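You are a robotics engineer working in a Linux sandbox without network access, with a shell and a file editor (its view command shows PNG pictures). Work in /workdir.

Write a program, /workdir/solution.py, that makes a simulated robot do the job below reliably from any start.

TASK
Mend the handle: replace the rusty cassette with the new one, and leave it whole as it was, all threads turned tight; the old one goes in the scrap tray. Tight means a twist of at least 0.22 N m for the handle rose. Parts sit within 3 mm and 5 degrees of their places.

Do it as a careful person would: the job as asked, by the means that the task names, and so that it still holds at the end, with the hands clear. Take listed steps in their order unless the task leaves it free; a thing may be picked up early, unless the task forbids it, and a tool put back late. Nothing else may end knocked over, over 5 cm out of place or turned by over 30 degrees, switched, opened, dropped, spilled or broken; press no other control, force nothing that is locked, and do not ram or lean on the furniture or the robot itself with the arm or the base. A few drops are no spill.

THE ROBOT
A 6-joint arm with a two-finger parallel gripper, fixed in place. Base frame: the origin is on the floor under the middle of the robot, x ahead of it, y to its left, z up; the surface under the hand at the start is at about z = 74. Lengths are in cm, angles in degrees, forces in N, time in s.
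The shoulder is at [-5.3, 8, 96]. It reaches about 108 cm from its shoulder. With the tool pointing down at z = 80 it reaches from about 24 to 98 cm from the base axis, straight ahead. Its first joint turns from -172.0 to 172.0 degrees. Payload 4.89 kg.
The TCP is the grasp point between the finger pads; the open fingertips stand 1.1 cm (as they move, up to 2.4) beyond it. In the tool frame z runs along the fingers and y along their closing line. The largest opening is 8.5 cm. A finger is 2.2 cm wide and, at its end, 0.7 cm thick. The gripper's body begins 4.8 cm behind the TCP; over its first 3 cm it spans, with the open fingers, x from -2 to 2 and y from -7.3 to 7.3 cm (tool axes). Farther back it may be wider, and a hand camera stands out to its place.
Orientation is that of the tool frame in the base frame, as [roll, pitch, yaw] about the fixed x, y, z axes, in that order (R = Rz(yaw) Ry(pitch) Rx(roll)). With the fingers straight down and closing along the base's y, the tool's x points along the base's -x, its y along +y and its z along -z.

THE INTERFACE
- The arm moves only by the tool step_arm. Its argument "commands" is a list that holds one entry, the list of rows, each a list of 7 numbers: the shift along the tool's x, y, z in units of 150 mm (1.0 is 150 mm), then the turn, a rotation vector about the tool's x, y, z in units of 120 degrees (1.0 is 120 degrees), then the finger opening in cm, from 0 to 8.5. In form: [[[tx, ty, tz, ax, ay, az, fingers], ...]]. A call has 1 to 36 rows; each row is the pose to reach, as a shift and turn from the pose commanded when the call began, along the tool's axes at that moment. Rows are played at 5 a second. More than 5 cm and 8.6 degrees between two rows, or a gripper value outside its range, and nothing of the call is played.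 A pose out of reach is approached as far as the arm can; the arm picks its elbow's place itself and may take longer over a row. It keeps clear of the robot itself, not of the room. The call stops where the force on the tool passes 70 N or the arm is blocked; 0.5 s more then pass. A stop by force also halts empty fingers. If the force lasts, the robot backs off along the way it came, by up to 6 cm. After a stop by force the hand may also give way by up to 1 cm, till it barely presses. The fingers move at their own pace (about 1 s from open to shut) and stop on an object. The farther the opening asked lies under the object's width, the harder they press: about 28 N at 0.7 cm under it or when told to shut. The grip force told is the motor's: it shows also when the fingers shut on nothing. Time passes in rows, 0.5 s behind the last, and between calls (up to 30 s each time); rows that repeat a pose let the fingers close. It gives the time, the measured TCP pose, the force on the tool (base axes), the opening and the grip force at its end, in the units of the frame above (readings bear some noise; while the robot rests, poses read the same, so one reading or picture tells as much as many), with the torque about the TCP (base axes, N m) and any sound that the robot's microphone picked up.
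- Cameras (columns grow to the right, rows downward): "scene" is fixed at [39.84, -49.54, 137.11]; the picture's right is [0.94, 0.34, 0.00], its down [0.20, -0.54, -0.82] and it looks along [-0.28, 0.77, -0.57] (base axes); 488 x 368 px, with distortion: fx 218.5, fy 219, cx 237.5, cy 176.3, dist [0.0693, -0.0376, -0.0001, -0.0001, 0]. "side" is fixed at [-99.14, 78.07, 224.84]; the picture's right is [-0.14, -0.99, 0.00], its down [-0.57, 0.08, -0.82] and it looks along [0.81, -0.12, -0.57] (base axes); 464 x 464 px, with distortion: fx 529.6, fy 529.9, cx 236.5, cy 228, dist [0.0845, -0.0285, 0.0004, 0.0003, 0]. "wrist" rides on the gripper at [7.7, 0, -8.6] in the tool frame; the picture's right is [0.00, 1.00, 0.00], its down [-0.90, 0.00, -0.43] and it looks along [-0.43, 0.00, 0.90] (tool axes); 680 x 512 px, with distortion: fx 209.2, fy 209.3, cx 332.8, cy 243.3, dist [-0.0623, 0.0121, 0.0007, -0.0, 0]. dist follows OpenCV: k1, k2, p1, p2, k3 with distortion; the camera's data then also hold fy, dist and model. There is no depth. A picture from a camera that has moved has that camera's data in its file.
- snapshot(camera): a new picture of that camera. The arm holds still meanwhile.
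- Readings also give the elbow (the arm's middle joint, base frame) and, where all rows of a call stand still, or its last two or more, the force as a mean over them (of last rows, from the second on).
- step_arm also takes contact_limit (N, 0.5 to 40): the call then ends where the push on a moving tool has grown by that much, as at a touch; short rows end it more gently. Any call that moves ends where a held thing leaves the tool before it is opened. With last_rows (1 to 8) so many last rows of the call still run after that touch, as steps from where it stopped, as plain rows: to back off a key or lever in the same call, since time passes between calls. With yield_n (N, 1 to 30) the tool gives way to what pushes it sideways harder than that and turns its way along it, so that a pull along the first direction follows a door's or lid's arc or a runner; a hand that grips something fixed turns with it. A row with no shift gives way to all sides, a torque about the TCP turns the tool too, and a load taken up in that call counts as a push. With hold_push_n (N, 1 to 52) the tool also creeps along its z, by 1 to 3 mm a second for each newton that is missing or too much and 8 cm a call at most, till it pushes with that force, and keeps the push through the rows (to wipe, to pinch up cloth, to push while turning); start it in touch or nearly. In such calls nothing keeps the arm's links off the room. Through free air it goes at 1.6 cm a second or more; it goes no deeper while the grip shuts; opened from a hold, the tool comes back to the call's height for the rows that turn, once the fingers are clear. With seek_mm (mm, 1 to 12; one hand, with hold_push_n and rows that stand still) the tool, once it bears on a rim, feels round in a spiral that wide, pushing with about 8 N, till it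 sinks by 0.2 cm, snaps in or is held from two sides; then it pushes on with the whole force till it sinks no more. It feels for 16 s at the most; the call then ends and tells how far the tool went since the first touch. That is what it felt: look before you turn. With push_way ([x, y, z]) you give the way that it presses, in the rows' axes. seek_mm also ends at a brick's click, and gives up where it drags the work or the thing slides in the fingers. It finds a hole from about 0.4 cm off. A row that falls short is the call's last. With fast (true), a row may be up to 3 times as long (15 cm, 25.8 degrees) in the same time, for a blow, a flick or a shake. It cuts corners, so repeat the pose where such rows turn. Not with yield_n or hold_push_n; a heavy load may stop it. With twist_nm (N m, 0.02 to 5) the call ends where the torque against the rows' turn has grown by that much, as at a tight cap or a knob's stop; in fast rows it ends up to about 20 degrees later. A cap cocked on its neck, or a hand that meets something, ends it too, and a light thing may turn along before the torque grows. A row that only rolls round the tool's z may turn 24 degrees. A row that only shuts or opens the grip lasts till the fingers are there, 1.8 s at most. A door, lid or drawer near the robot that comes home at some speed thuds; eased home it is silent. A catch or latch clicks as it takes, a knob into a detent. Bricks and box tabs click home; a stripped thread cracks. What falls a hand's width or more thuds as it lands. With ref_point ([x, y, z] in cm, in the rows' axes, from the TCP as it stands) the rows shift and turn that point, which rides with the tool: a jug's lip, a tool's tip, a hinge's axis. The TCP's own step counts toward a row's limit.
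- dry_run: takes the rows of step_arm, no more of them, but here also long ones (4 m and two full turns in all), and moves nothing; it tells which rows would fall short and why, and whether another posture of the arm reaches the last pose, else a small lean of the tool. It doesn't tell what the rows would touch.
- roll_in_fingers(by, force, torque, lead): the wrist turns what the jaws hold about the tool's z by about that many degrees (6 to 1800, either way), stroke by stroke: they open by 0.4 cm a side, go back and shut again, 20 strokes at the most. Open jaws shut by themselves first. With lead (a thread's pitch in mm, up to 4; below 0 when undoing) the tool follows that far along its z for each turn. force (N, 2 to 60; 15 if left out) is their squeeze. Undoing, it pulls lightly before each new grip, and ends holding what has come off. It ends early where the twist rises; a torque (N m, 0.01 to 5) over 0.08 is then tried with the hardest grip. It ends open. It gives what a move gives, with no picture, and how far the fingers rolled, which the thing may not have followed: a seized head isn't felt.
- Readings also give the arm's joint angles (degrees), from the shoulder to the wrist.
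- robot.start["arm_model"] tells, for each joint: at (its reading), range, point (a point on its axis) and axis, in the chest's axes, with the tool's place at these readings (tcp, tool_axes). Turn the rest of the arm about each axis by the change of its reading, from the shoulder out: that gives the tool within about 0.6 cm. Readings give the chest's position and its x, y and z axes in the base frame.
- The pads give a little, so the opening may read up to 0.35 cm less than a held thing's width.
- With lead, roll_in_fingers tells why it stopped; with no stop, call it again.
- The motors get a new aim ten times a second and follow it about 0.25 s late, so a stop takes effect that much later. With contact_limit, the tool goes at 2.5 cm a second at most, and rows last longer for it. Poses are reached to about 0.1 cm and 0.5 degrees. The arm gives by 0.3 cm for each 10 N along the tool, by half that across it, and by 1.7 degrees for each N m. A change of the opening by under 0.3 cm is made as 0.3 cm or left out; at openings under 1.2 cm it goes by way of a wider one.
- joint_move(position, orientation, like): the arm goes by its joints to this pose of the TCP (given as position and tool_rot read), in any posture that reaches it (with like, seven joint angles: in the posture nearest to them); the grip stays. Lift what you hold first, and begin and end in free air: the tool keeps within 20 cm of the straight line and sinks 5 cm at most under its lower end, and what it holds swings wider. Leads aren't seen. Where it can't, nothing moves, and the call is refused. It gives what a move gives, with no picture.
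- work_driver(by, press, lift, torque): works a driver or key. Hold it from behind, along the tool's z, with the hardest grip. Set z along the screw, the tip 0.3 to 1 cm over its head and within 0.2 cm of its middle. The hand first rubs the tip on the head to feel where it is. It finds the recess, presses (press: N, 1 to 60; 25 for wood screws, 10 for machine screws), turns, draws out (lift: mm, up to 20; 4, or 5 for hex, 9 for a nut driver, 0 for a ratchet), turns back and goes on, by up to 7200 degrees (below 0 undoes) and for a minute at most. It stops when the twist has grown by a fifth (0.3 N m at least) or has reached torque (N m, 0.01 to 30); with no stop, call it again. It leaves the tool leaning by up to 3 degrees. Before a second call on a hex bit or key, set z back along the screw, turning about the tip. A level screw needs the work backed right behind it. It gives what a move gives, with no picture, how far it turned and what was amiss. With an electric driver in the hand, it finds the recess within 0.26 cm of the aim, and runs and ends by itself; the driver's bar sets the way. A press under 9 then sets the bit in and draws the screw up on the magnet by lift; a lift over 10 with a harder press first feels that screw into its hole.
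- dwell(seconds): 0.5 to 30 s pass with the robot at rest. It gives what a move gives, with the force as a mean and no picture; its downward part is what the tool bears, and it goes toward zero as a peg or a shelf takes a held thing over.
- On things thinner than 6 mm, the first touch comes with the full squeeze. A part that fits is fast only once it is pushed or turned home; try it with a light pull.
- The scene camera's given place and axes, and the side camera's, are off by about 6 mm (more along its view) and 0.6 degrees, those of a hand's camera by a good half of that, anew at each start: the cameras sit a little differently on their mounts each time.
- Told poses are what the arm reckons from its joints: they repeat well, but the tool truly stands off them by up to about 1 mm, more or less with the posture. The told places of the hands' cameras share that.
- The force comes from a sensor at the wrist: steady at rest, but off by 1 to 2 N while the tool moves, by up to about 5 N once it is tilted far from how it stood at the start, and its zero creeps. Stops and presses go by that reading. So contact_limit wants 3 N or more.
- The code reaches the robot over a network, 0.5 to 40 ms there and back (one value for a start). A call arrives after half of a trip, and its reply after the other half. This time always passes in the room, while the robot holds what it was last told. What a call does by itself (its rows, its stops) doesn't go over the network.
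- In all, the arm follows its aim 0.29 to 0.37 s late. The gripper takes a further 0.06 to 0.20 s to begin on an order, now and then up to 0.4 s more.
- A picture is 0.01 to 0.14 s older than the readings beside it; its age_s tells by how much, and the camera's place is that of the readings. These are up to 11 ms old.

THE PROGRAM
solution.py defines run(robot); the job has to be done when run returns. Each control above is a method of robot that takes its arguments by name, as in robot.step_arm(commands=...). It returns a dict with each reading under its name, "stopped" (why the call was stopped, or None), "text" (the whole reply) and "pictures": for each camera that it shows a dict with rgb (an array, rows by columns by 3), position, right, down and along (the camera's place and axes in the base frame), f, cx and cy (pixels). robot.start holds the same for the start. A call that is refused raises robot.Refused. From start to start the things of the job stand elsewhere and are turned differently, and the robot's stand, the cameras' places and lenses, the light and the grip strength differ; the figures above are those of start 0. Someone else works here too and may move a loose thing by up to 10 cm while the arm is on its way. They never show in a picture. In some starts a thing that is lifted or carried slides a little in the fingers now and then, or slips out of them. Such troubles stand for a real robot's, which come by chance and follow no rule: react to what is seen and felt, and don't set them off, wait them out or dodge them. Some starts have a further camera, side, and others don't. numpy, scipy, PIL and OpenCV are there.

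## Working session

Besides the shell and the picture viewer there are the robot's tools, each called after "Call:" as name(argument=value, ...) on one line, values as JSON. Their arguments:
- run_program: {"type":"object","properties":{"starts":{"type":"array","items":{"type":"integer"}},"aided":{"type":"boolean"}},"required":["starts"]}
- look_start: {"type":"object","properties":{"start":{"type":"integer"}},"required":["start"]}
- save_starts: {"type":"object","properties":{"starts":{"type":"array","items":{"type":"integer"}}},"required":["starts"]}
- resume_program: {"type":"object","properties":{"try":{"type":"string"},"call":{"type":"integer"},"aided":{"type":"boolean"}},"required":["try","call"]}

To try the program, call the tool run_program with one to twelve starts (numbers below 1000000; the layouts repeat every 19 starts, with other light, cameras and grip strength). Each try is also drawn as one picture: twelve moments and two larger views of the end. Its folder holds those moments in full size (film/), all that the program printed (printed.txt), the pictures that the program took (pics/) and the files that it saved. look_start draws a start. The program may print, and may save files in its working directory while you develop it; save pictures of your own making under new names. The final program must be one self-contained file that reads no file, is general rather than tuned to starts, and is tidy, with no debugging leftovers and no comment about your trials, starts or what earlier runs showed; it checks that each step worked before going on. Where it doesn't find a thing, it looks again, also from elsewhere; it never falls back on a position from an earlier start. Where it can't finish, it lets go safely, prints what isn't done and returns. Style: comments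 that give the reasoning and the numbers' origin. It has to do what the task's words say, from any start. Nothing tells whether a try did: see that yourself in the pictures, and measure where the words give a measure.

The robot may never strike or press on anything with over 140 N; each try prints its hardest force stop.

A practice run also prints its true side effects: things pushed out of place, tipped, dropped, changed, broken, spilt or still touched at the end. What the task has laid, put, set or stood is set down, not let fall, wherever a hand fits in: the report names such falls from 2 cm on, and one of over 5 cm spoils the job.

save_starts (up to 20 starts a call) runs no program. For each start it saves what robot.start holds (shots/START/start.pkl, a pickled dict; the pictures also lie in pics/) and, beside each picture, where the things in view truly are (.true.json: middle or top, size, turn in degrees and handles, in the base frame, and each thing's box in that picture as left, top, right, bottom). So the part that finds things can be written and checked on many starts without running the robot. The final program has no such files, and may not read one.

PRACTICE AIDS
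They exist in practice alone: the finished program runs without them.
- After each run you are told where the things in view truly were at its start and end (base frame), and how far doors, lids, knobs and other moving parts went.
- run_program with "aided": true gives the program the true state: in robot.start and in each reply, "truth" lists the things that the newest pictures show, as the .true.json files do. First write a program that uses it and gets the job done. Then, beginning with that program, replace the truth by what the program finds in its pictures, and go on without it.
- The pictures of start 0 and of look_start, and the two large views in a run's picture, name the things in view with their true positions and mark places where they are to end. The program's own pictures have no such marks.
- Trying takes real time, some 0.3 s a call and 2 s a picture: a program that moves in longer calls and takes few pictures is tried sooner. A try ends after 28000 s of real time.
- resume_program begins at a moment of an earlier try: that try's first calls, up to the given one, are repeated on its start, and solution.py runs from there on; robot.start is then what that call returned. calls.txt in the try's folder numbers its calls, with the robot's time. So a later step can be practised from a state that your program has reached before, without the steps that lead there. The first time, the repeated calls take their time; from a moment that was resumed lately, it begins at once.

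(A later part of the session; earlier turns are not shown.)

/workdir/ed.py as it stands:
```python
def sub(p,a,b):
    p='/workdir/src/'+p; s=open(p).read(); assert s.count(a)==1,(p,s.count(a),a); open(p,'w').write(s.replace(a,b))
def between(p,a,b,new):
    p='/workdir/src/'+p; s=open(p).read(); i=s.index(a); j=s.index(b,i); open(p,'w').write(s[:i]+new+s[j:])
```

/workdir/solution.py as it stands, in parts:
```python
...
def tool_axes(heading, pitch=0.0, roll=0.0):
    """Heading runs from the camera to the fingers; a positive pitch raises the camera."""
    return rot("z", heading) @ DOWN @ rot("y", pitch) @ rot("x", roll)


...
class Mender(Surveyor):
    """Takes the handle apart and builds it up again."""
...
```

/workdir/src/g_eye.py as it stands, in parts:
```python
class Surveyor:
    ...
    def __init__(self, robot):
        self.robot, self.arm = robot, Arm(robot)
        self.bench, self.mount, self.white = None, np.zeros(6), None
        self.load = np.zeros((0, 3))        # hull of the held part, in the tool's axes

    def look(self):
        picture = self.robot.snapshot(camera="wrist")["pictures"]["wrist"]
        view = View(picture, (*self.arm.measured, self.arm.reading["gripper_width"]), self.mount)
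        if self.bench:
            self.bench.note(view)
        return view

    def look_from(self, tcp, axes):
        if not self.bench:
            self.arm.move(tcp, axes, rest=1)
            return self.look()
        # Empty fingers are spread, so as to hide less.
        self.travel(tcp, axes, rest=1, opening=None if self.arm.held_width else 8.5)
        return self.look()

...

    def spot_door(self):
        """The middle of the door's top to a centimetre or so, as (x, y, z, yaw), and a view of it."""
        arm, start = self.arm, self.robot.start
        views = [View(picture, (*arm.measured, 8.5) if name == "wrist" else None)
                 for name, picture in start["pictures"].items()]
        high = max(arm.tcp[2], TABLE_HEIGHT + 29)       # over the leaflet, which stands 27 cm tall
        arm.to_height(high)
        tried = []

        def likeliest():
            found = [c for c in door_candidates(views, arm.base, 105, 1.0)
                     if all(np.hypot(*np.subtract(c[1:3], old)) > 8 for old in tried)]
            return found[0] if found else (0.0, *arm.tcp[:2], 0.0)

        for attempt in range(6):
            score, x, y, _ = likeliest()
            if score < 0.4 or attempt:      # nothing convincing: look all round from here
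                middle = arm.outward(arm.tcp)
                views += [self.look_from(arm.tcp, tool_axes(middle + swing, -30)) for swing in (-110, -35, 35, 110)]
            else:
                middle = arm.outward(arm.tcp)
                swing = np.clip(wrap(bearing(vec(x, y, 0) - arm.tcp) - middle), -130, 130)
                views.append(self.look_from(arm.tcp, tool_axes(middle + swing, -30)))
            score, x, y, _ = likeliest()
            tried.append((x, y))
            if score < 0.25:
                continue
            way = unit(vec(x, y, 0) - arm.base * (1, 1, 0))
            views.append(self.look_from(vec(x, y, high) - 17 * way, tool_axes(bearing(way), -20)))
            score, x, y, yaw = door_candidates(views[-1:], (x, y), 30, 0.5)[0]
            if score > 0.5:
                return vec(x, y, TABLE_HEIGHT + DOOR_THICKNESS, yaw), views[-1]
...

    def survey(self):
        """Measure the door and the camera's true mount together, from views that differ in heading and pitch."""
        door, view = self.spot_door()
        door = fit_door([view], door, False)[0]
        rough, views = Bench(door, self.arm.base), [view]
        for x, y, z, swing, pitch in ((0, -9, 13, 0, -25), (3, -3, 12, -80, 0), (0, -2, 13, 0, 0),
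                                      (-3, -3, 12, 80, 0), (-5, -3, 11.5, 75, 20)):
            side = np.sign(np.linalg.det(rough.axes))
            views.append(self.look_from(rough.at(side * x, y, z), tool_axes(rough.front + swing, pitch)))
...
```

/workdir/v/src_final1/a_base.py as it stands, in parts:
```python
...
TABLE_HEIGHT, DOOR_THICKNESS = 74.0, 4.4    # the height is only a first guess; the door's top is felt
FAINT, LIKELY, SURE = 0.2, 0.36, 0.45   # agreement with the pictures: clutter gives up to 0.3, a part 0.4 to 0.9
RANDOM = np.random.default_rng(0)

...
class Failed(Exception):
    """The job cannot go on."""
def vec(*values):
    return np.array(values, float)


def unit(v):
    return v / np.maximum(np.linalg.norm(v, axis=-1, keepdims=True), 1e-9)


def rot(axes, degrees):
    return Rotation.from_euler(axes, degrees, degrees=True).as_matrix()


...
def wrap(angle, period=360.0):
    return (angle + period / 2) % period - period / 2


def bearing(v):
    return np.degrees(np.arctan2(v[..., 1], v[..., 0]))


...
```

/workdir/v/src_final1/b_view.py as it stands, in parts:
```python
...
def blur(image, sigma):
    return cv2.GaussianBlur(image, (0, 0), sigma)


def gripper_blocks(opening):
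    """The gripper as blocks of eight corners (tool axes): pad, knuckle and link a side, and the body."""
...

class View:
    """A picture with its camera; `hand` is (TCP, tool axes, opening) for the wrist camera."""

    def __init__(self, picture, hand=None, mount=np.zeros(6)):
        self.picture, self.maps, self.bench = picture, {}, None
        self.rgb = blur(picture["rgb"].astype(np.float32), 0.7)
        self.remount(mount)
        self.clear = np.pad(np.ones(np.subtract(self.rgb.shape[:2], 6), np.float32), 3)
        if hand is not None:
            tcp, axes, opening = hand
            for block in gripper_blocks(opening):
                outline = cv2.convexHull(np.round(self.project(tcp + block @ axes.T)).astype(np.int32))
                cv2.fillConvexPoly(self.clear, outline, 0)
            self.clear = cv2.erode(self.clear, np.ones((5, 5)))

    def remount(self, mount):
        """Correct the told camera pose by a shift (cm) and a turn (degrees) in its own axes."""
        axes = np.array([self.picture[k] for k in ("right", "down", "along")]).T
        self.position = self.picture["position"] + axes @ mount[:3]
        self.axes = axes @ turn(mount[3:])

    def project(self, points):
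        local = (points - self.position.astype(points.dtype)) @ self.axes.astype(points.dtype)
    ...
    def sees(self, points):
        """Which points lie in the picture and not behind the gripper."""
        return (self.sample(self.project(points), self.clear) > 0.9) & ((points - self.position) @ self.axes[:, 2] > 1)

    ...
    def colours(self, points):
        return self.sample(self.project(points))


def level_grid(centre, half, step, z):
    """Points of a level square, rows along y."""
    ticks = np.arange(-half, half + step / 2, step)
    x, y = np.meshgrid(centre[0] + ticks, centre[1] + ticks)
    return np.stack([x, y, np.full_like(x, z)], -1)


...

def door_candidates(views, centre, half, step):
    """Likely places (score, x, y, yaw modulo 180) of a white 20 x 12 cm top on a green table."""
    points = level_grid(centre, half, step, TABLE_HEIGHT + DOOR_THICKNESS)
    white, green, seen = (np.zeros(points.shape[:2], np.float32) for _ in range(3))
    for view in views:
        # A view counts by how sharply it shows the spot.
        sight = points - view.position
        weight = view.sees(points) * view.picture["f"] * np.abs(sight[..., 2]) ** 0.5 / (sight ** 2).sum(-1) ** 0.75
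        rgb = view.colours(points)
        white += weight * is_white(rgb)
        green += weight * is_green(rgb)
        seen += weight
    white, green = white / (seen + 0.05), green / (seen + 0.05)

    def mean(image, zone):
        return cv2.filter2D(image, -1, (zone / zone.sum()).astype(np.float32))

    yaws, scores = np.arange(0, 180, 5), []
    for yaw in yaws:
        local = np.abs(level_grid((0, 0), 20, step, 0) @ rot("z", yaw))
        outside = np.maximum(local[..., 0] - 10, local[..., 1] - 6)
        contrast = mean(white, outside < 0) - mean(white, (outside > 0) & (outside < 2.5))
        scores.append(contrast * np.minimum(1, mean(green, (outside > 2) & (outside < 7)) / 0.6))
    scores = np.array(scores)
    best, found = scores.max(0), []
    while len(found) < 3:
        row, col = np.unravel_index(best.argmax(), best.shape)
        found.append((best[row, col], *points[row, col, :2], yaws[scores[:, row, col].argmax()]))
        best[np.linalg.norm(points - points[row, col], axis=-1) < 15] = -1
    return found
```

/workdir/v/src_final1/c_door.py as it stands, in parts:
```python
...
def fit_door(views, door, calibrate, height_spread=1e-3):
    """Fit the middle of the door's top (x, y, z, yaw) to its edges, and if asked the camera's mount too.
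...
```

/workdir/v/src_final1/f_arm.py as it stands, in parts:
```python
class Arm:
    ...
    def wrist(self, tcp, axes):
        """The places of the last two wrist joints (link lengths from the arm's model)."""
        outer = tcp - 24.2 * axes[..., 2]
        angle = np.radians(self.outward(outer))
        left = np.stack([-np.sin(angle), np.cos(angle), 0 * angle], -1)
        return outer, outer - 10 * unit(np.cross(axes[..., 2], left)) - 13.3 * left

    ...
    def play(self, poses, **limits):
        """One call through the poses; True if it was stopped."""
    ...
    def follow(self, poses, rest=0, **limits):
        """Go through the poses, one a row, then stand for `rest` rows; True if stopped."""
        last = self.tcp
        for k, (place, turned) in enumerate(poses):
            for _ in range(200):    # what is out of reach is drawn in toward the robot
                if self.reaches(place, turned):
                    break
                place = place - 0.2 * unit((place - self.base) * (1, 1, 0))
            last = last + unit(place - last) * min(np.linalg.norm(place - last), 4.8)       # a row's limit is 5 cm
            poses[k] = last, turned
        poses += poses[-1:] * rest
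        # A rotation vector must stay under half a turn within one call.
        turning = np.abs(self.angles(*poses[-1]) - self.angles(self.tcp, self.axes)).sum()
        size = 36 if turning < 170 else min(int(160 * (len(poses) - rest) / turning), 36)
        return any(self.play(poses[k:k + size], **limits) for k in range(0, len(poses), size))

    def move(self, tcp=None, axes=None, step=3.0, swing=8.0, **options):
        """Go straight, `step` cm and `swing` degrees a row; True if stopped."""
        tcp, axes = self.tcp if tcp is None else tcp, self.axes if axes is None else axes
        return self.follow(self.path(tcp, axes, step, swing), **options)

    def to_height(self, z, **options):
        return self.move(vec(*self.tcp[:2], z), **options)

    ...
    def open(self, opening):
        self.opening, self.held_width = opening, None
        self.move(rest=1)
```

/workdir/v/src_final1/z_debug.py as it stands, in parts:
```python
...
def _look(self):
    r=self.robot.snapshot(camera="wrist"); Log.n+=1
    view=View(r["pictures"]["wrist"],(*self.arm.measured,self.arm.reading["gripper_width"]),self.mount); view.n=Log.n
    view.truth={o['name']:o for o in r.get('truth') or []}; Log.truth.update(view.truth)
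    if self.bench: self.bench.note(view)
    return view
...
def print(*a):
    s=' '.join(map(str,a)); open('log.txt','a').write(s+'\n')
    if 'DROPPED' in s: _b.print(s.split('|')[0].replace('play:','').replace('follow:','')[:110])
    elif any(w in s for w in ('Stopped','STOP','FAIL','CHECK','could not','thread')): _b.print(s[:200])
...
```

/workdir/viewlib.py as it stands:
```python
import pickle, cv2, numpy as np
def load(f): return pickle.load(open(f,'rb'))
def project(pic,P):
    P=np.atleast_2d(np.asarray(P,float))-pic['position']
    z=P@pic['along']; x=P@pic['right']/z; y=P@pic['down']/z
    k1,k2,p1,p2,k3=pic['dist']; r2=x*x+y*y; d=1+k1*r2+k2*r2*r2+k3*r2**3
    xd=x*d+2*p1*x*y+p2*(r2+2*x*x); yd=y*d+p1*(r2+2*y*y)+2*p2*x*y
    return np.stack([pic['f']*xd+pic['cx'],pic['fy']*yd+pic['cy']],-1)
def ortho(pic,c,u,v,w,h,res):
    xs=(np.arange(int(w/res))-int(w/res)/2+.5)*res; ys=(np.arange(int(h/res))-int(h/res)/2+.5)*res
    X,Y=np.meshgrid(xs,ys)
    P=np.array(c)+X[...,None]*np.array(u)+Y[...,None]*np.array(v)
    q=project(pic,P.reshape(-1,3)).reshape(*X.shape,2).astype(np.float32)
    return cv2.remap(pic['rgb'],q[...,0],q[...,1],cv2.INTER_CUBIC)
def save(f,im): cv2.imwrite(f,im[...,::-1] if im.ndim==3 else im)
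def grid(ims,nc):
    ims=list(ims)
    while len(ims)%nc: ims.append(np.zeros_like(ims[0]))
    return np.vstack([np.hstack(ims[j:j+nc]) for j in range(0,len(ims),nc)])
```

```bash
cd /workdir && cat > e1.py <<'E'
from ed import *
sub('b_view.py','''class View:
    """A picture with its camera; `hand` is (TCP, tool axes, opening) for the wrist camera."""

    def __init__(self, picture, hand=None, mount=np.zeros(6)):
        self.picture, self.maps, self.bench = picture, {}, None
        self.rgb = blur(picture["rgb"].astype(np.float32), 0.7)
        self.remount(mount)
        self.clear = np.pad(np.ones(np.subtract(self.rgb.shape[:2], 6), np.float32), 3)
        if hand is not None:
            tcp, axes, opening = hand
            for block in gripper_blocks(opening):
                outline = cv2.convexHull(np.round(self.project(tcp + block @ axes.T)).astype(np.int32))
                cv2.fillConvexPoly(self.clear, outline, 0)
            self.clear = cv2.erode(self.clear, np.ones((5, 5)))
''','''def colour_gains(picture):
    """Gains that undo the hand camera's colour cast, judged by the grey gripper at the picture's foot."""
    grey = picture["rgb"][400:500, 300:380].mean((0, 1)) + BLACK
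    cast = grey / grey[1] / (1.02, 1, 0.96)
    return np.float32(np.clip(1, 0.95 / cast, 1.05 / cast))     # 5 % may come from what the gripper mirrors


class View:
    """A picture of the hand camera; `hand` is (TCP, tool axes, opening)."""

    def __init__(self, picture, hand, mount, gains):
        self.picture, self.maps, self.bench = picture, {}, None
        rgb = np.maximum((picture["rgb"] + np.float32(BLACK)) * gains - BLACK, 0)
        # A clipped channel was at least as bright as the others.
        self.rgb = blur(np.where(picture["rgb"] >= 250, rgb.max(-1, keepdims=True), rgb), 0.7)
        self.remount(mount)
        tcp, axes, opening = hand
        clear = np.pad(np.ones(np.subtract(rgb.shape[:2], 6), np.float32), 3)
        for block in gripper_blocks(opening):
            outline = cv2.convexHull(np.round(self.project(tcp + block @ axes.T)).astype(np.int32))
            cv2.fillConvexPoly(clear, outline, 0)
        self.clear = cv2.erode(clear, np.ones((5, 5)))
''')
sub('a_base.py','''RANDOM =''','''BLACK = 14                              # sRGB values follow a power law from this far below zero
RANDOM =''')
between('b_view.py','def door_candidates','    def mean(image','''def door_candidates(views, centre, half, step):
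    """Likely places (score, x, y, yaw modulo 180) of a white 20 x 12 cm top on a green table."""
    points = level_grid(centre, half, step, TABLE_HEIGHT + DOOR_THICKNESS)
    seen = np.array([view.sees(points) for view in views])
    rgb = np.array([view.colours(points) for view in views])
    white, green = (np.float32((seen & test(rgb)).sum(0) / np.maximum(seen.sum(0), 1)) for test in (is_white, is_green))

''')
sub('b_view.py','''    best, found = scores.max(0), []
    while len(found) < 3:
        row, col = np.unravel_index(best.argmax(), best.shape)
        found.append((best[row, col], *points[row, col, :2], yaws[scores[:, row, col].argmax()]))
        best[np.linalg.norm(points - points[row, col], axis=-1) < 15] = -1
    return found''','''    best, found = scores.max(0), []
    while best.max() > least:
        row, col = np.unravel_index(best.argmax(), best.shape)
        found.append(vec(*points[row, col], yaws[scores[:, row, col].argmax()]))
        best[np.linalg.norm(points - points[row, col], axis=-1) < 15] = -1
    return found''')
sub('b_view.py','''def door_candidates(views, centre, half, step):
    """Likely places (score, x, y, yaw modulo 180) of a white 20 x 12 cm top on a green table."""''','''def door_candidates(views, centre, half, step, least):
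    """Places (x, y, z, yaw modulo 180) of a white 20 x 12 cm top on a green table, the likeliest first.

    A place scores by how much whiter it is than its border, up to 1, and must score at least `least`.
    """''')
sub('g_eye.py','''        self.load = np.zeros((0, 3))        # hull''','''        self.gains = colour_gains(robot.start["pictures"]["wrist"])
        self.load = np.zeros((0, 3))        # hull''')
sub('g_eye.py','''self.arm.reading["gripper_width"]), self.mount)''','''self.arm.reading["gripper_width"]), self.mount, self.gains)''')
between('g_eye.py','    def spot_door','    def survey','''    def spot_door(self):
        """The middle of the door's top to a centimetre or so, as (x, y, z, yaw), and a view of it.

        The hand looks about from one post after another on an arc round the robot, and goes over to
        what looks like the door, since white things far below may seem to lie on the table.
        """
        arm = self.arm
        high = max(arm.tcp[2], TABLE_HEIGHT + 29)       # over the leaflet, which stands 27 cm tall
        arm.to_height(high)
        hub, first = vec(*arm.base[:2], high), bearing(arm.tcp - arm.base)
        for heading in first + vec(0, -30, 30, 60, 0, -60):
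            post = hub + 55 * rot("z", heading)[:, 0]
            views = [self.look_from(post, tool_axes(heading + pan, -30)) for pan in (-65, 0, 65)]
            for door in door_candidates(views, post, 80, 1.0, 0.2)[:4]:
                way = vec(*door[:2], high) - hub
                if 50 < np.linalg.norm(way) < 105 and abs(wrap(bearing(way) - heading)) < 70:   # within easy reach
                    view = self.look_from(hub + way - 17 * unit(way), tool_axes(bearing(way), -20))
                    close = door_candidates([view], door, 30, 0.5, 0.5)
                    if close:
                        return close[0], view
                    arm.move(post, tool_axes(heading))
        raise Failed("the door was not found")

''')
sub('f_arm.py','''        return any(self.play(poses[k:k + size], **limits) for k in range(0, len(poses), size))
''','''        for k in range(0, len(poses), size):
            if self.play(poses[k:k + size], **limits):
                return True
            if not np.array_equal(self.tcp, poses[k:k + size][-1][0]):      # it fell short, so the rest is no use
                break
        return False
''')
sub('z_debug.py','''self.arm.reading["gripper_width"]),self.mount);''','''self.arm.reading["gripper_width"]),self.mount,self.gains);''')
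E
python e1.py && sed -i 's/d\[.w.\]),mount); v.truth/d["w"]),mount,np.ones(3,np.float32)); v.truth/' dev.py && grep -n "View(" dev.py src/*.py
cat > src/y_text.py <<'E'

# ---------------- practice only: runs the door search alone
_mx={}
_dc=door_candidates
def door_candidates(views,centre,half,step,least):
    r=_dc(views,centre,half,step,least); sc=[]
    for c in r[:4]:
        lo,hi=least,1.
        for _ in range(4):
            mid=(lo+hi)/2
            if any(np.allclose(c,q) for q in _dc(views,c,22,step,mid)): lo=mid
            else: hi=mid
        sc.append((c[:2].round().tolist(),round(lo,2)))
    print('cands',len(views),sc); return r
def run(robot):
    job=Mender(robot); print('gains',job.gains.round(2))
    try:
        d,v=job.spot_door(); o={o['name']:o for o in robot.snapshot(camera='wrist')['truth']}['handle rose']
        t=np.array(o['centre'])+4*rot('z',o['yaw'])[:,0]
        print('err',(d[:2]-t[:2]).round(1),round(wrap(d[3]-o['yaw'],180)),'t',job.arm.reading['time'])
    except (robot.Refused,Failed) as e: print('FAIL',e)
E
./build.sh src/y_text.py; sed -n 1,12p src/b_view.py >/dev/null; awk 'length>120' solution.py
```

```text
dev.py:8:    v=View(d['pic'],(np.array(d['pos']),rot('xyz',d['rot']),d["w"]),mount,np.ones(3,np.float32)); v.truth={o['name']:o for o in d.get('truth',[])}; return v
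src/g_eye.py:14:        view = View(picture, (*self.arm.measured, self.arm.reading["gripper_width"]), self.mount, self.gains)
src/z_debug.py:10:    view=View(r["pictures"]["wrist"],(*self.arm.measured,self.arm.reading["gripper_width"]),self.mount,self.gains); view.n=Log.n
```

Call:
run_program(starts=[106,231,224,236,15,222,233,265], aided=true)

```text
start 106: the program ran to its end; ended at 12 s after 10 calls; force stops 0; side effects: none; picture: runs/055_start106/film.png
truly, at the start (base frame, cm): cassette middle [26.1, 67.6, 74.4], turned -33.0 degrees; handle rose middle [19.8, 86.3, 79.3], turned -45.0 degrees; door lever middle [23.9, 82.2, 83.0], turned -45.0 degrees; lev scrap top [48.8, 62.2, 74.4], turned -45.0 degrees
truly, at the end (base frame, cm): cassette middle [26.1, 67.6, 74.4], turned -33.0 degrees; nylon bush middle [19.8, 86.3, 80.2], turned -45.0 degrees; handle rose middle [19.8, 86.3, 79.3], turned -45.0 degrees; door lever middle [23.9, 82.2, 83.0], turned -45.0 degrees; lev scrap top [48.8, 62.2, 74.4], turned -45.0 degrees; scrap tray middle [48.8, 62.2, 75.5], turned -45.0 degrees
gains [1. 1. 1.]
cands 3 [([23.0, 84.0], 0.45), ([44.0, 88.0], 0.2), ([23.0, 109.0], 0.2)]
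cands 1 [([23.0, 84.0], 0.78)]
err [0.8 0.7] -5 t 11.5

start 231: the program ran to its end; ended at 12 s after 10 calls; force stops 0; side effects: none; picture: runs/055_start231/film.png
truly, at the start (base frame, cm): nylon bush middle [16.3, 75.7, 80.2], turned -45.0 degrees; handle rose middle [16.3, 75.7, 79.3], turned -45.0 degrees; door lever middle [20.3, 71.6, 83.0], turned -45.0 degrees; lev scrap top [45.3, 51.6, 74.4], turned -45.0 degrees; scrap tray middle [45.3, 51.6, 75.5], turned -45.0 degrees
truly, at the end (base frame, cm): cassette middle [6.9, 70.3, 74.4], turned -158.0 degrees; handle rose middle [16.3, 75.7, 79.3], turned -45.0 degrees; door lever middle [20.3, 71.6, 83.0], turned -45.0 degrees; lev scrap top [45.3, 51.6, 74.4], turned -45.0 degrees; scrap tray middle [45.3, 51.6, 75.5], turned -45.0 degrees
gains [1.46 1.   0.85]
cands 3 [([20.0, 72.0], 0.75), ([5.0, 33.0], 0.6), ([51.0, 73.0], 0.45), ([33.0, 93.0], 0.25)]
cands 1 [([19.0, 73.0], 0.81)]
err [-0.1 -0.3] -5 t 11.9

start 224: the program ran to its end; ended at 14 s after 10 calls; force stops 0; side effects: none; picture: runs/055_start224/film.png
truly, at the start (base frame, cm): cassette middle [49.3, 62.1, 74.4], turned 126.0 degrees; handle rose middle [30.4, 75.7, 79.3], turned -45.0 degrees; door lever middle [34.5, 71.6, 83.0], turned -45.0 degrees; lev scrap top [59.4, 51.6, 74.4], turned -45.0 degrees
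truly, at the end (base frame, cm): cassette middle [49.3, 62.1, 74.4], turned 126.0 degrees; nylon bush middle [30.4, 75.7, 80.2], turned -45.0 degrees; handle rose middle [30.4, 75.7, 79.3], turned -45.0 degrees; door lever middle [34.5, 71.6, 83.0], turned -45.0 degrees; lev scrap top [59.4, 51.6, 74.4], turned -45.0 degrees; scrap tray middle [59.4, 51.6, 75.5], turned -45.0 degrees
gains [1. 1. 1.]
cands 3 [([33.0, 72.0], 0.8), ([-63.0, -1.0], 0.35), ([30.0, 100.0], 0.3), ([46.0, 80.0], 0.25)]
cands 1 [([33.0, 72.0], 0.72)]
err [-0.3 -0.5] 0 t 13.2

start 236: the program ran to its end; ended at 15 s after 10 calls; force stops 0; side effects: none; picture: runs/055_start236/film.png
truly, at the start (base frame, cm): cassette middle [39.4, 55.2, 74.4], turned -124.0 degrees; handle rose middle [26.9, 79.2, 79.3], turned -45.0 degrees; door lever middle [31.0, 75.1, 83.0], turned -45.0 degrees; lev scrap top [48.4, 70.5, 74.4], turned 59.0 degrees
truly, at the end (base frame, cm): cassette middle [39.4, 55.2, 74.4], turned -124.0 degrees; nylon bush middle [26.9, 79.2, 80.2], turned -45.0 degrees; handle rose middle [26.9, 79.2, 79.3], turned -45.0 degrees; door lever middle [31.0, 75.1, 83.0], turned -45.0 degrees; lev scrap top [48.4, 70.5, 74.4], turned 59.0 degrees; scrap tray middle [48.4, 70.5, 75.5], turned 59.0 degrees
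gains [0.98 1.   1.  ]
cands 3 [([30.0, 76.0], 0.65), ([-76.0, -2.0], 0.4), ([40.0, 98.0], 0.3), ([68.0, 20.0], 0.2)]
cands 1 [([30.0, 76.0], 0.69)]
err [ 0.3 -0.1] 0 t 14.4

start 15: the program ran to its end; ended at 15 s after 10 calls; force stops 0; side effects: none; picture: runs/055_start15/film.png
truly, at the start (base frame, cm): cassette middle [49.3, 62.1, 74.4], turned 126.0 degrees; handle rose middle [30.4, 75.7, 79.3], turned -45.0 degrees; door lever middle [34.5, 71.6, 83.0], turned -45.0 degrees; lev scrap top [59.4, 51.6, 74.4], turned -45.0 degrees
truly, at the end (base frame, cm): cassette middle [49.3, 62.1, 74.4], turned 126.0 degrees; handle rose middle [30.4, 75.7, 79.3], turned -45.0 degrees; door lever middle [34.5, 71.6, 83.0], turned -45.0 degrees; lev scrap top [59.4, 51.6, 74.4], turned -45.0 degrees
gains [1. 1. 1.]
cands 3 [([33.0, 71.0], 0.7), ([56.0, 77.0], 0.5), ([25.0, 19.0], 0.2)]
cands 1 [([33.0, 72.0], 0.81)]
err [ 0.1 -0.5] 0 t 14.3

start 222: the program ran to its end; ended at 14 s after 10 calls; force stops 0; side effects: none; picture: runs/055_start222/film.png
truly, at the start (base frame, cm): cassette middle [32.2, 61.3, 74.4], turned -87.0 degrees; handle rose middle [19.8, 86.3, 79.3], turned -45.0 degrees; door lever middle [23.9, 82.2, 83.0], turned -45.0 degrees; lev scrap top [42.8, 68.4, 74.4], turned 0.0 degrees
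truly, at the end (base frame, cm): cassette middle [32.2, 61.3, 74.4], turned -87.0 degrees; handle rose middle [19.8, 86.3, 79.3], turned -45.0 degrees; door lever middle [23.9, 82.2, 83.0], turned -45.0 degrees; lev scrap top [42.8, 68.4, 74.4], turned 0.0 degrees; scrap tray middle [42.8, 68.4, 75.5], turned 0.0 degrees
gains [1.02 1.   1.  ]
cands 3 [([24.0, 81.0], 0.7), ([52.0, 80.0], 0.45), ([13.0, 35.0], 0.2), ([33.0, 104.0], 0.2)]
cands 1 [([23.0, 83.0], 0.84)]
err [ 0.1 -0.9] 0 t 13.6

start 233: the program ran to its end; ended at 15 s after 10 calls; force stops 0; side effects: none; picture: runs/055_start233/film.png
truly, at the start (base frame, cm): cassette middle [26.0, 80.2, 74.4], turned 30.0 degrees; handle rose middle [12.7, 79.2, 79.3], turned -45.0 degrees; door lever middle [16.8, 75.1, 83.0], turned -45.0 degrees; lev scrap top [41.7, 55.2, 74.4], turned -45.0 degrees; scrap tray middle [41.7, 55.2, 75.5], turned -45.0 degrees
truly, at the end (base frame, cm): cassette middle [26.0, 80.2, 74.4], turned 30.0 degrees; handle rose middle [12.7, 79.2, 79.3], turned -45.0 degrees; door lever middle [16.8, 75.1, 83.0], turned -45.0 degrees; lev scrap top [41.7, 55.2, 74.4], turned -45.0 degrees; scrap tray middle [41.7, 55.2, 75.5], turned -45.0 degrees
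gains [1.01 1.   1.  ]
cands 3 [([17.0, 76.0], 0.8), ([42.0, 82.0], 0.5), ([5.0, 30.0], 0.4), ([21.0, 115.0], 0.2)]
cands 1 [([16.0, 76.0], 0.88), ([32.0, 86.0], 0.5)]
err [ 0.6 -0.1] 0 t 14.1

start 265: the program ran to its end; ended at 15 s after 10 calls; force stops 0; side effects: none; picture: runs/055_start265/film.png
truly, at the start (base frame, cm): cassette middle [73.3, 39.5, 74.4], turned -78.0 degrees; nylon bush middle [65.0, 47.0, 80.2], turned -90.0 degrees; handle rose middle [65.0, 47.0, 79.3], turned -90.0 degrees; door lever middle [65.0, 41.2, 83.0], turned -90.0 degrees; lev scrap top [65.3, 24.0, 74.4], turned -23.0 degrees
truly, at the end (base frame, cm): cassette middle [73.3, 39.5, 74.4], turned -78.0 degrees; nylon bush middle [65.0, 47.0, 80.2], turned -90.0 degrees; handle rose middle [65.0, 47.0, 79.3], turned -90.0 degrees; door lever middle [65.0, 41.2, 83.0], turned -90.0 degrees; lev scrap top [65.3, 24.0, 74.4], turned -23.0 degrees; scrap tray middle [65.3, 24.0, 75.5], turned -23.0 degrees; leaflet middle [88.9, 43.9, 87.3], turned -92.0 degrees
gains [1.   1.   1.01]
cands 3 [([78.0, 27.0], 0.3), ([61.0, 43.0], 0.25), ([96.0, 62.0], 0.2)]
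cands 1 [([65.0, 43.0], 0.81)]
err [0.2 0.2] 0 t 14.4
```

```bash
cd /workdir && python - <<'E'
from dev import *
from PIL import Image
ims=[]
for r in ('055_start265','055_start233','055_start231'):
    for f in sorted(glob.glob(f'runs/{r}/pics/*wrist.png'))[1:5]:
        ims.append(cv2.resize(np.array(Image.open(f).convert('RGB')),(408,307),interpolation=cv2.INTER_AREA))
save('v/x.png',grid(ims,4))
E
```

```text
(no output)
```

View /workdir/v/x.png

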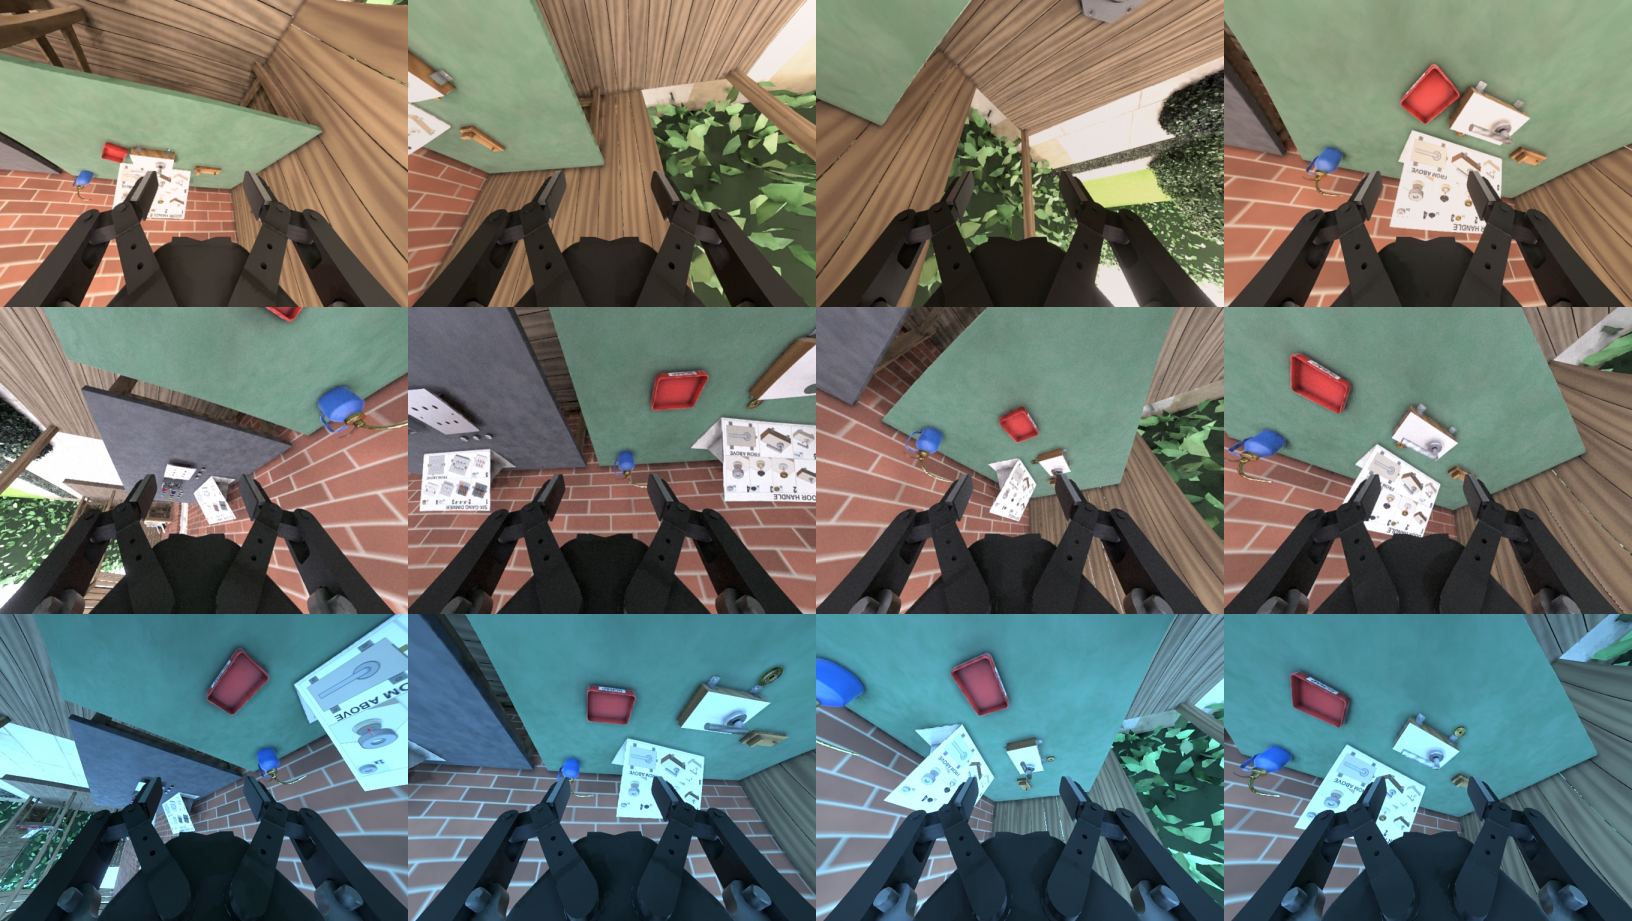

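```bash
cd /workdir && cat runs/055_start265/pics/009_wrist.json 2>/dev/null | head -30; ls runs/055_start265/pics; cat > t37.py <<'E'
from dev import *
from PIL import Image
import sys
def pic(f,gains=None):
    p=json.load(open(f[:-4]+'.json')); p={k:(np.array(v) if isinstance(v,list) else v) for k,v in p.items()}
    p['rgb']=np.array(Image.open(f).convert('RGB'))
    C=np.array([p['right'],p['down'],p['along']]).T
    T=np.array([[0,1,0],[-.9,0,-.43],[-.43,0,.9]]).T; T=T/np.linalg.norm(T,axis=0)
    A=C@T.T; tcp=p['position']-A@vec(7.7,0,-8.6)
    return View(p,(tcp,A,8.5),np.zeros(6),colour_gains(p) if gains is None else gains)
if __name__=='__main__':
  for r in sorted(glob.glob(sys.argv[1])):
    fs=[f for f in sorted(glob.glob(r+'/pics/*wrist.png'))]
    g=colour_gains(pic(fs[0]).picture); v=pic(fs[4],g)
    c=v.position+v.axes[:,2]*(v.position[2]-78.4)/-v.axes[2,2]
    print(r,[(d[:2].round().tolist(),round(fit_door([v],d,False)[2],2)) for d in door_candidates([v],c,40,.5,.2)])
E
python t37.py 'runs/055*'
```

```text
000_scene.json
000_scene.png
000_side.json
000_side.png
000_wrist.json
000_wrist.png
003_wrist.json
003_wrist.png
006_wrist.json
006_wrist.png
008_wrist.json
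008_wrist.png
011_wrist.json
011_wrist.png
012_wrist.json
012_wrist.png
runs/055_start106 [([24.0, 84.0], np.float64(1.0)), ([44.0, 91.0], np.float64(0.55)), ([26.0, 112.0], np.float64(0.31)), ([-16.0, 64.0], np.float64(0.06))]
runs/055_start15 [([33.0, 72.0], np.float64(1.0)), ([49.0, 82.0], np.float64(0.66))]
runs/055_start222 [([23.0, 82.0], np.float64(0.74)), ([50.0, 86.0], np.float64(0.59)), ([30.0, 107.0], np.float64(0.35)), ([-12.0, 61.0], np.float64(0.05))]
runs/055_start224 [([33.0, 72.0], np.float64(0.98)), ([49.0, 81.0], np.float64(0.58))]
runs/055_start231 [([19.0, 72.0], np.float64(0.71)), ([43.0, 75.0], np.float64(0.59)), ([30.0, 93.0], np.float64(0.37)), ([-20.0, 52.0], np.float64(0.01))]
runs/055_start233 [([16.0, 76.0], np.float64(0.75)), ([37.0, 85.0], np.float64(0.56)), ([-23.0, 55.0], np.float64(0.02)), ([20.0, 104.0], np.float64(0.4))]
runs/055_start236 [([30.0, 76.0], np.float64(1.0)), ([42.0, 101.0], np.float64(0.33)), ([63.0, 80.0], np.float64(0.47))]
runs/055_start265 [([65.0, 43.0], np.float64(1.0)), ([86.0, 28.0], np.float64(0.55))]
```

```bash
cd /workdir && cat > e1.py <<'E'
from ed import *
between('g_eye.py','    def spot_door','    def survey','''    def spot_door(self):
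        """The middle of the door's top to a centimetre or so, as (x, y, z, yaw), and a view of it.

        The hand looks about from where it stands, then from other posts on an arc round the robot.
        From afar, the leaflet or things on the floor may pass for the door, so it is checked from near by.
        """
        arm = self.arm
        hub = vec(*arm.base[:2], max(arm.tcp[2], TABLE_HEIGHT + 29))    # over the leaflet, which stands 27 cm tall
        first, radius = bearing(arm.tcp - hub), np.linalg.norm((arm.tcp - hub)[:2])

        def glance(tcp, axes):
            arm.move(tcp, axes, rest=1, contact_limit=12)       # what stands about is not known yet
            return self.look()

        for heading in first + vec(0, -30, 30, 60, 0, -60):
            post = hub + radius * rot("z", heading)[:, 0]
            views = [glance(post, tool_axes(heading + pan, -30)) for pan in (-65, 0, 65)]
            for door in door_candidates(views, post, 80, 1.0, 0.15)[:5]:
                way = (door[:3] - hub) * (1, 1, 0)
                distance = np.linalg.norm(way)
                if 50 < distance < 105 and abs(wrap(bearing(way) - heading)) < 70:      # within easy reach
                    view = glance(hub + min(distance - 17, 68) * unit(way), tool_axes(bearing(way), -20))
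                    close = door_candidates([view], door, 40, 0.5, 0.6)     # the door gives 0.7 to 0.9
                    if close:
                        return close[0], view
        raise Failed("the door was not found")

''')
sub('g_eye.py','''        if not self.bench:
            self.arm.move(tcp, axes, rest=1)
            return self.look()
''','''        if not self.bench:
            self.arm.move(tcp, axes, rest=1)
            return self.look()
''')
E
python e1.py; ./build.sh src/y_text.py; awk 'length>120' solution.py
```

```text
(no output)
```

Call:
run_program(starts=[265,341,383,397,203,259,274,377,313,387,303,260], aided=true)

```text
start 265: the program ran to its end; ended at 28 s after 13 calls; force stops 0; side effects: none; picture: runs/056_start265/film.png
truly, at the start (base frame, cm): cassette middle [73.3, 39.5, 74.4], turned -78.0 degrees; nylon bush middle [65.0, 47.0, 80.2], turned -90.0 degrees; handle rose middle [65.0, 47.0, 79.3], turned -90.0 degrees; door lever middle [65.0, 41.2, 83.0], turned -90.0 degrees; lev scrap top [65.3, 24.0, 74.4], turned -23.0 degrees
truly, at the end (base frame, cm): cassette middle [73.3, 39.5, 74.4], turned -78.0 degrees; nylon bush middle [65.0, 47.0, 80.2], turned -90.0 degrees; handle rose middle [65.0, 47.0, 79.3], turned -90.0 degrees; door lever middle [65.0, 41.2, 83.0], turned -90.0 degrees; lev scrap top [65.3, 24.0, 74.4], turned -23.0 degrees; scrap tray middle [65.3, 24.0, 75.5], turned -23.0 degrees; leaflet middle [88.9, 43.9, 87.3], turned -92.0 degrees; lever rest middle [74.0, 74.5, 76.1], turned -90.0 degrees
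gains [1.   1.   1.01]
cands 3 [([62.0, 43.0], 0.26), ([94.0, 62.0], 0.15), ([-25.0, 54.0], 0.2), ([79.0, 58.0], 0.15)]
cands 1 []
cands 1 []
cands 1 [([65.0, 43.0], 0.9)]
err [0.2 0.3] 0 t 27.7

start 341: the program ran to its end; ended at 44 s after 70 calls; force stops 0; side effects: none; picture: runs/056_start341/film.png
truly, at the start (base frame, cm): cassette middle [73.3, 39.5, 74.4], turned -78.0 degrees; handle rose middle [65.0, 47.0, 79.3], turned -90.0 degrees; door lever middle [65.0, 41.2, 83.0], turned -90.0 degrees; lev scrap top [65.3, 24.0, 74.4], turned -23.0 degrees
truly, at the end (base frame, cm): cassette middle [73.3, 39.5, 74.4], turned -78.0 degrees; nylon bush middle [65.0, 47.0, 80.2], turned -90.0 degrees; handle rose middle [65.0, 47.0, 79.3], turned -90.0 degrees; door lever middle [65.0, 41.2, 83.0], turned -90.0 degrees; lev scrap top [65.3, 24.0, 74.4], turned -23.0 degrees
gains [1. 1. 1.]
cands 3 [([61.0, 44.0], 0.31), ([91.0, 61.0], 0.15), ([91.0, 23.0], 0.15), ([76.0, 24.0], 0.15)]
cands 1 []
cands 1 []
cands 1 []
cands 1 []
cands 1 []
cands 3 [([60.0, 43.0], 0.36), ([-9.0, 60.0], 0.2), ([79.0, 58.0], 0.2), ([94.0, 63.0], 0.15)]
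cands 1 []
cands 1 []
cands 1 []
cands 3 [([67.0, 48.0], 0.15), ([-9.0, 60.0], 0.2)]
cands 1 []
cands 3 [([-7.0, 59.0], 0.15)]
cands 1 []
cands 3 [([61.0, 44.0], 0.31), ([91.0, 61.0], 0.15), ([78.0, 24.0], 0.26), ([-9.0, 62.0], 0.2)]
cands 1 []
cands 1 []
cands 1 []
cands 1 []
cands 1 []
cands 3 [([60.0, 44.0], 0.36), ([-9.0, 61.0], 0.2), ([80.0, 59.0], 0.2), ([95.0, 64.0], 0.15)]
cands 1 []
cands 1 []
FAIL the door was not found

start 383: the program ran to its end; ended at 17 s after 9 calls; force stops 0; side effects: none; picture: runs/056_start383/film.png
truly, at the start (base frame, cm): cassette middle [6.9, 70.3, 74.4], turned -158.0 degrees; handle rose middle [16.3, 75.7, 79.3], turned -45.0 degrees; door lever middle [20.3, 71.6, 83.0], turned -45.0 degrees; lev scrap top [45.3, 51.6, 74.4], turned -45.0 degrees
truly, at the end (base frame, cm): cassette middle [6.9, 70.3, 74.4], turned -158.0 degrees; handle rose middle [16.3, 75.7, 79.3], turned -45.0 degrees; door lever middle [20.3, 71.6, 83.0], turned -45.0 degrees; lev scrap top [45.3, 51.6, 74.4], turned -45.0 degrees
gains [1. 1. 1.]
cands 3 [([19.0, 72.0], 0.63), ([48.0, 73.0], 0.36), ([69.0, 52.0], 0.15), ([30.0, 97.0], 0.31)]
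cands 1 [([20.0, 72.0], 0.78)]
err [ 1.1 -0.9] 0 t 16.4

start 397: the program ran to its end; ended at 18 s after 9 calls; force stops 0; side effects: none; picture: runs/056_start397/film.png
truly, at the start (base frame, cm): cassette middle [3.0, 55.6, 74.4], turned 33.0 degrees; nylon bush middle [9.2, 75.7, 80.2], turned -45.0 degrees; handle rose middle [9.2, 75.7, 79.3], turned -45.0 degrees; door lever middle [13.3, 71.6, 83.0], turned -45.0 degrees; lev scrap top [38.2, 51.6, 74.4], turned -45.0 degrees
truly, at the end (base frame, cm): cassette middle [3.0, 55.6, 74.4], turned 33.0 degrees; handle rose middle [9.2, 75.7, 79.3], turned -45.0 degrees; door lever middle [13.3, 71.6, 83.0], turned -45.0 degrees; lev scrap top [38.2, 51.6, 74.4], turned -45.0 degrees; scrap tray middle [38.2, 51.6, 75.5], turned -45.0 degrees
gains [1. 1. 1.]
cands 3 [([12.0, 71.0], 0.73), ([46.0, 67.0], 0.52), ([-8.0, 29.0], 0.42), ([26.0, 94.0], 0.15)]
cands 1 [([13.0, 72.0], 0.78)]
err [ 0.9 -0.7] 0 t 17.2

start 203: the program ran to its end; ended at 18 s after 9 calls; force stops 0; side effects: none; picture: runs/056_start203/film.png
truly, at the start (base frame, cm): cassette middle [32.2, 61.3, 74.4], turned -87.0 degrees; nylon bush middle [19.8, 86.3, 80.2], turned -45.0 degrees; handle rose middle [19.8, 86.3, 79.3], turned -45.0 degrees; door lever middle [23.9, 82.2, 83.0], turned -45.0 degrees; lev scrap top [42.8, 68.4, 74.4], turned 0.0 degrees; scrap tray middle [42.8, 68.4, 75.5], turned 0.0 degrees
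truly, at the end (base frame, cm): cassette middle [32.2, 61.3, 74.4], turned -87.0 degrees; handle rose middle [19.8, 86.3, 79.3], turned -45.0 degrees; door lever middle [23.9, 82.2, 83.0], turned -45.0 degrees; lev scrap top [42.8, 68.4, 74.4], turned 0.0 degrees; scrap tray middle [42.8, 68.4, 75.5], turned 0.0 degrees
gains [1. 1. 1.]
cands 3 [([23.0, 83.0], 0.73), ([52.0, 85.0], 0.42), ([31.0, 109.0], 0.26), ([-6.0, 52.0], 0.2)]
cands 1 [([22.0, 83.0], 0.85)]
err [-0.4 -0.5] 0 t 17.1

start 259: the program ran to its end; ended at 19 s after 9 calls; force stops 0; side effects: none; picture: runs/056_start259/film.png
truly, at the start (base frame, cm): cassette middle [12.4, 69.2, 74.4], turned 120.0 degrees; nylon bush middle [16.3, 82.7, 80.2], turned -45.0 degrees; handle rose middle [16.3, 82.7, 79.3], turned -45.0 degrees; door lever middle [20.3, 78.6, 83.0], turned -45.0 degrees; lev scrap top [40.5, 60.9, 74.4], turned -99.0 degrees; scrap tray middle [40.5, 60.9, 75.5], turned -99.0 degrees
truly, at the end (base frame, cm): cassette middle [12.4, 69.2, 74.4], turned 120.0 degrees; nylon bush middle [16.3, 82.7, 80.2], turned -45.0 degrees; handle rose middle [16.3, 82.7, 79.3], turned -45.0 degrees; door lever middle [20.3, 78.6, 83.0], turned -45.0 degrees; lev scrap top [40.5, 60.9, 74.4], turned -99.0 degrees; scrap tray middle [40.5, 60.9, 75.5], turned -99.0 degrees
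gains [1. 1. 1.]
cands 3 [([19.0, 79.0], 0.68), ([45.0, 81.0], 0.42), ([25.0, 117.0], 0.15), ([-16.0, 25.0], 0.2)]
cands 1 [([19.0, 80.0], 0.8)]
err [-0.1 -0.3] 0 t 18.7

start 274: the program ran to its end; ended at 15 s after 9 calls; force stops 0; side effects: none; picture: runs/056_start274/film.png
truly, at the start (base frame, cm): cassette middle [39.4, 55.2, 74.4], turned -124.0 degrees; nylon bush middle [26.9, 79.2, 80.2], turned -45.0 degrees; handle rose middle [26.9, 79.2, 79.3], turned -45.0 degrees; door lever middle [31.0, 75.1, 83.0], turned -45.0 degrees; lev scrap top [48.4, 70.5, 74.4], turned 59.0 degrees; scrap tray middle [48.4, 70.5, 75.5], turned 59.0 degrees
truly, at the end (base frame, cm): cassette middle [39.4, 55.2, 74.4], turned -124.0 degrees; handle rose middle [26.9, 79.2, 79.3], turned -45.0 degrees; door lever middle [31.0, 75.1, 83.0], turned -45.0 degrees; lev scrap top [48.4, 70.5, 74.4], turned 59.0 degrees; scrap tray middle [48.4, 70.5, 75.5], turned 59.0 degrees
gains [1.   1.   0.96]
cands 3 [([30.0, 76.0], 0.73), ([60.0, 80.0], 0.36), ([43.0, 101.0], 0.36), ([-18.0, 26.0], 0.2)]
cands 1 [([30.0, 76.0], 0.83)]
err [ 0.1 -0.2] 0 t 14.5

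start 377: the program ran to its end; ended at 14 s after 9 calls; force stops 0; side effects: none; picture: runs/056_start377/film.png
truly, at the start (base frame, cm): cassette middle [27.8, 57.5, 74.4], turned 118.0 degrees; nylon bush middle [12.7, 79.2, 80.2], turned -45.0 degrees; handle rose middle [12.7, 79.2, 79.3], turned -45.0 degrees; door lever middle [16.8, 75.1, 83.0], turned -45.0 degrees; lev scrap top [41.7, 55.2, 74.4], turned -45.0 degrees
truly, at the end (base frame, cm): cassette middle [27.8, 57.5, 74.4], turned 118.0 degrees; handle rose middle [12.7, 79.2, 79.3], turned -45.0 degrees; door lever middle [16.8, 75.1, 83.0], turned -45.0 degrees; lev scrap top [41.7, 55.2, 74.4], turned -45.0 degrees
gains [1. 1. 1.]
cands 3 [([16.0, 76.0], 0.73), ([38.0, 87.0], 0.42), ([22.0, 107.0], 0.36), ([-26.0, 55.0], 0.2)]
cands 1 [([15.0, 76.0], 0.85)]
err [-0.1 -0.1] 0 t 13.0

start 313: the program ran to its end; ended at 21 s after 9 calls; force stops 0; side effects: none; picture: runs/056_start313/film.png
truly, at the start (base frame, cm): cassette middle [25.1, 76.7, 74.4], turned -10.0 degrees; nylon bush middle [12.7, 72.1, 80.2], turned -45.0 degrees; handle rose middle [12.7, 72.1, 79.3], turned -45.0 degrees; door lever middle [16.8, 68.0, 83.0], turned -45.0 degrees; lev scrap top [41.7, 48.1, 74.4], turned -45.0 degrees; scrap tray middle [41.7, 48.1, 75.5], turned -45.0 degrees
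truly, at the end (base frame, cm): cassette middle [25.1, 76.7, 74.4], turned -10.0 degrees; handle rose middle [12.7, 72.1, 79.3], turned -45.0 degrees; door lever middle [16.8, 68.0, 83.0], turned -45.0 degrees; lev scrap top [41.7, 48.1, 74.4], turned -45.0 degrees; scrap tray middle [41.7, 48.1, 75.5], turned -45.0 degrees
gains [1. 1. 1.]
cands 3 [([16.0, 69.0], 0.73), ([52.0, 69.0], 0.47), ([-9.0, 32.0], 0.31), ([31.0, 93.0], 0.2)]
cands 1 [([16.0, 70.0], 0.88)]
err [0.3 0.2] 0 t 20.5

start 387: the program ran to its end; ended at 21 s after 9 calls; force stops 0; side effects: none; picture: runs/056_start387/film.png
truly, at the start (base frame, cm): cassette middle [39.0, 68.0, 74.4], turned 34.0 degrees; nylon bush middle [19.8, 72.1, 80.2], turned -45.0 degrees; handle rose middle [19.8, 72.1, 79.3], turned -45.0 degrees; door lever middle [23.9, 68.0, 83.0], turned -45.0 degrees; lev scrap top [33.2, 49.4, 74.4], turned -115.0 degrees; scrap tray middle [33.2, 49.4, 75.5], turned -115.0 degrees
truly, at the end (base frame, cm): cassette middle [39.0, 68.0, 74.4], turned 34.0 degrees; nylon bush middle [19.8, 72.1, 80.2], turned -45.0 degrees; handle rose middle [19.8, 72.1, 79.3], turned -45.0 degrees; door lever middle [23.9, 68.0, 83.0], turned -45.0 degrees; lev scrap top [33.2, 49.4, 74.4], turned -115.0 degrees; scrap tray middle [33.2, 49.4, 75.5], turned -115.0 degrees
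gains [1. 1. 1.]
cands 3 [([22.0, 69.0], 0.73), ([53.0, 74.0], 0.47), ([-2.0, 31.0], 0.31), ([31.0, 98.0], 0.26)]
cands 1 [([23.0, 70.0], 0.8)]
err [0.2 0.3] 0 t 20.4

start 303: the program ran to its end; ended at 18 s after 9 calls; force stops 0; side effects: none; picture: runs/056_start303/film.png
truly, at the start (base frame, cm): cassette middle [73.3, 39.5, 74.4], turned -78.0 degrees; handle rose middle [65.0, 47.0, 79.3], turned -90.0 degrees; door lever middle [65.0, 41.2, 83.0], turned -90.0 degrees; lev scrap top [65.3, 24.0, 74.4], turned -23.0 degrees; scrap tray middle [65.3, 24.0, 75.5], turned -23.0 degrees
truly, at the end (base frame, cm): cassette middle [73.3, 39.5, 74.4], turned -78.0 degrees; nylon bush middle [65.0, 47.0, 80.2], turned -90.0 degrees; handle rose middle [65.0, 47.0, 79.3], turned -90.0 degrees; door lever middle [65.0, 41.2, 83.0], turned -90.0 degrees; lev scrap top [65.3, 24.0, 74.4], turned -23.0 degrees; scrap tray middle [65.3, 24.0, 75.5], turned -23.0 degrees
gains [1. 1. 1.]
cands 3 [([63.0, 43.0], 0.57), ([82.0, 28.0], 0.26), ([92.0, 67.0], 0.15), ([80.0, 58.0], 0.15)]
cands 1 [([64.0, 43.0], 0.72)]
err [-0.6 -0.2] 0 t 16.9

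start 260: the program ran to its end; ended at 22 s after 9 calls; force stops 0; side effects: none; picture: runs/056_start260/film.png
truly, at the start (base frame, cm): cassette middle [32.2, 61.3, 74.4], turned -87.0 degrees; handle rose middle [19.8, 86.3, 79.3], turned -45.0 degrees; door lever middle [23.9, 82.2, 83.0], turned -45.0 degrees; lev scrap top [42.8, 68.4, 74.4], turned 0.0 degrees
truly, at the end (base frame, cm): cassette middle [32.2, 61.3, 74.4], turned -87.0 degrees; nylon bush middle [19.8, 86.3, 80.2], turned -45.0 degrees; handle rose middle [19.8, 86.3, 79.3], turned -45.0 degrees; door lever middle [23.9, 82.2, 83.0], turned -45.0 degrees; lev scrap top [42.8, 68.4, 74.4], turned 0.0 degrees; scrap tray middle [42.8, 68.4, 75.5], turned 0.0 degrees
gains [1. 1. 1.]
cands 3 [([22.0, 83.0], 0.73), ([-75.0, 9.0], 0.47), ([28.0, 106.0], 0.31), ([-64.0, -2.0], 0.15)]
cands 1 [([24.0, 84.0], 0.78)]
err [1.2 0.3] -5 t 21.8
```

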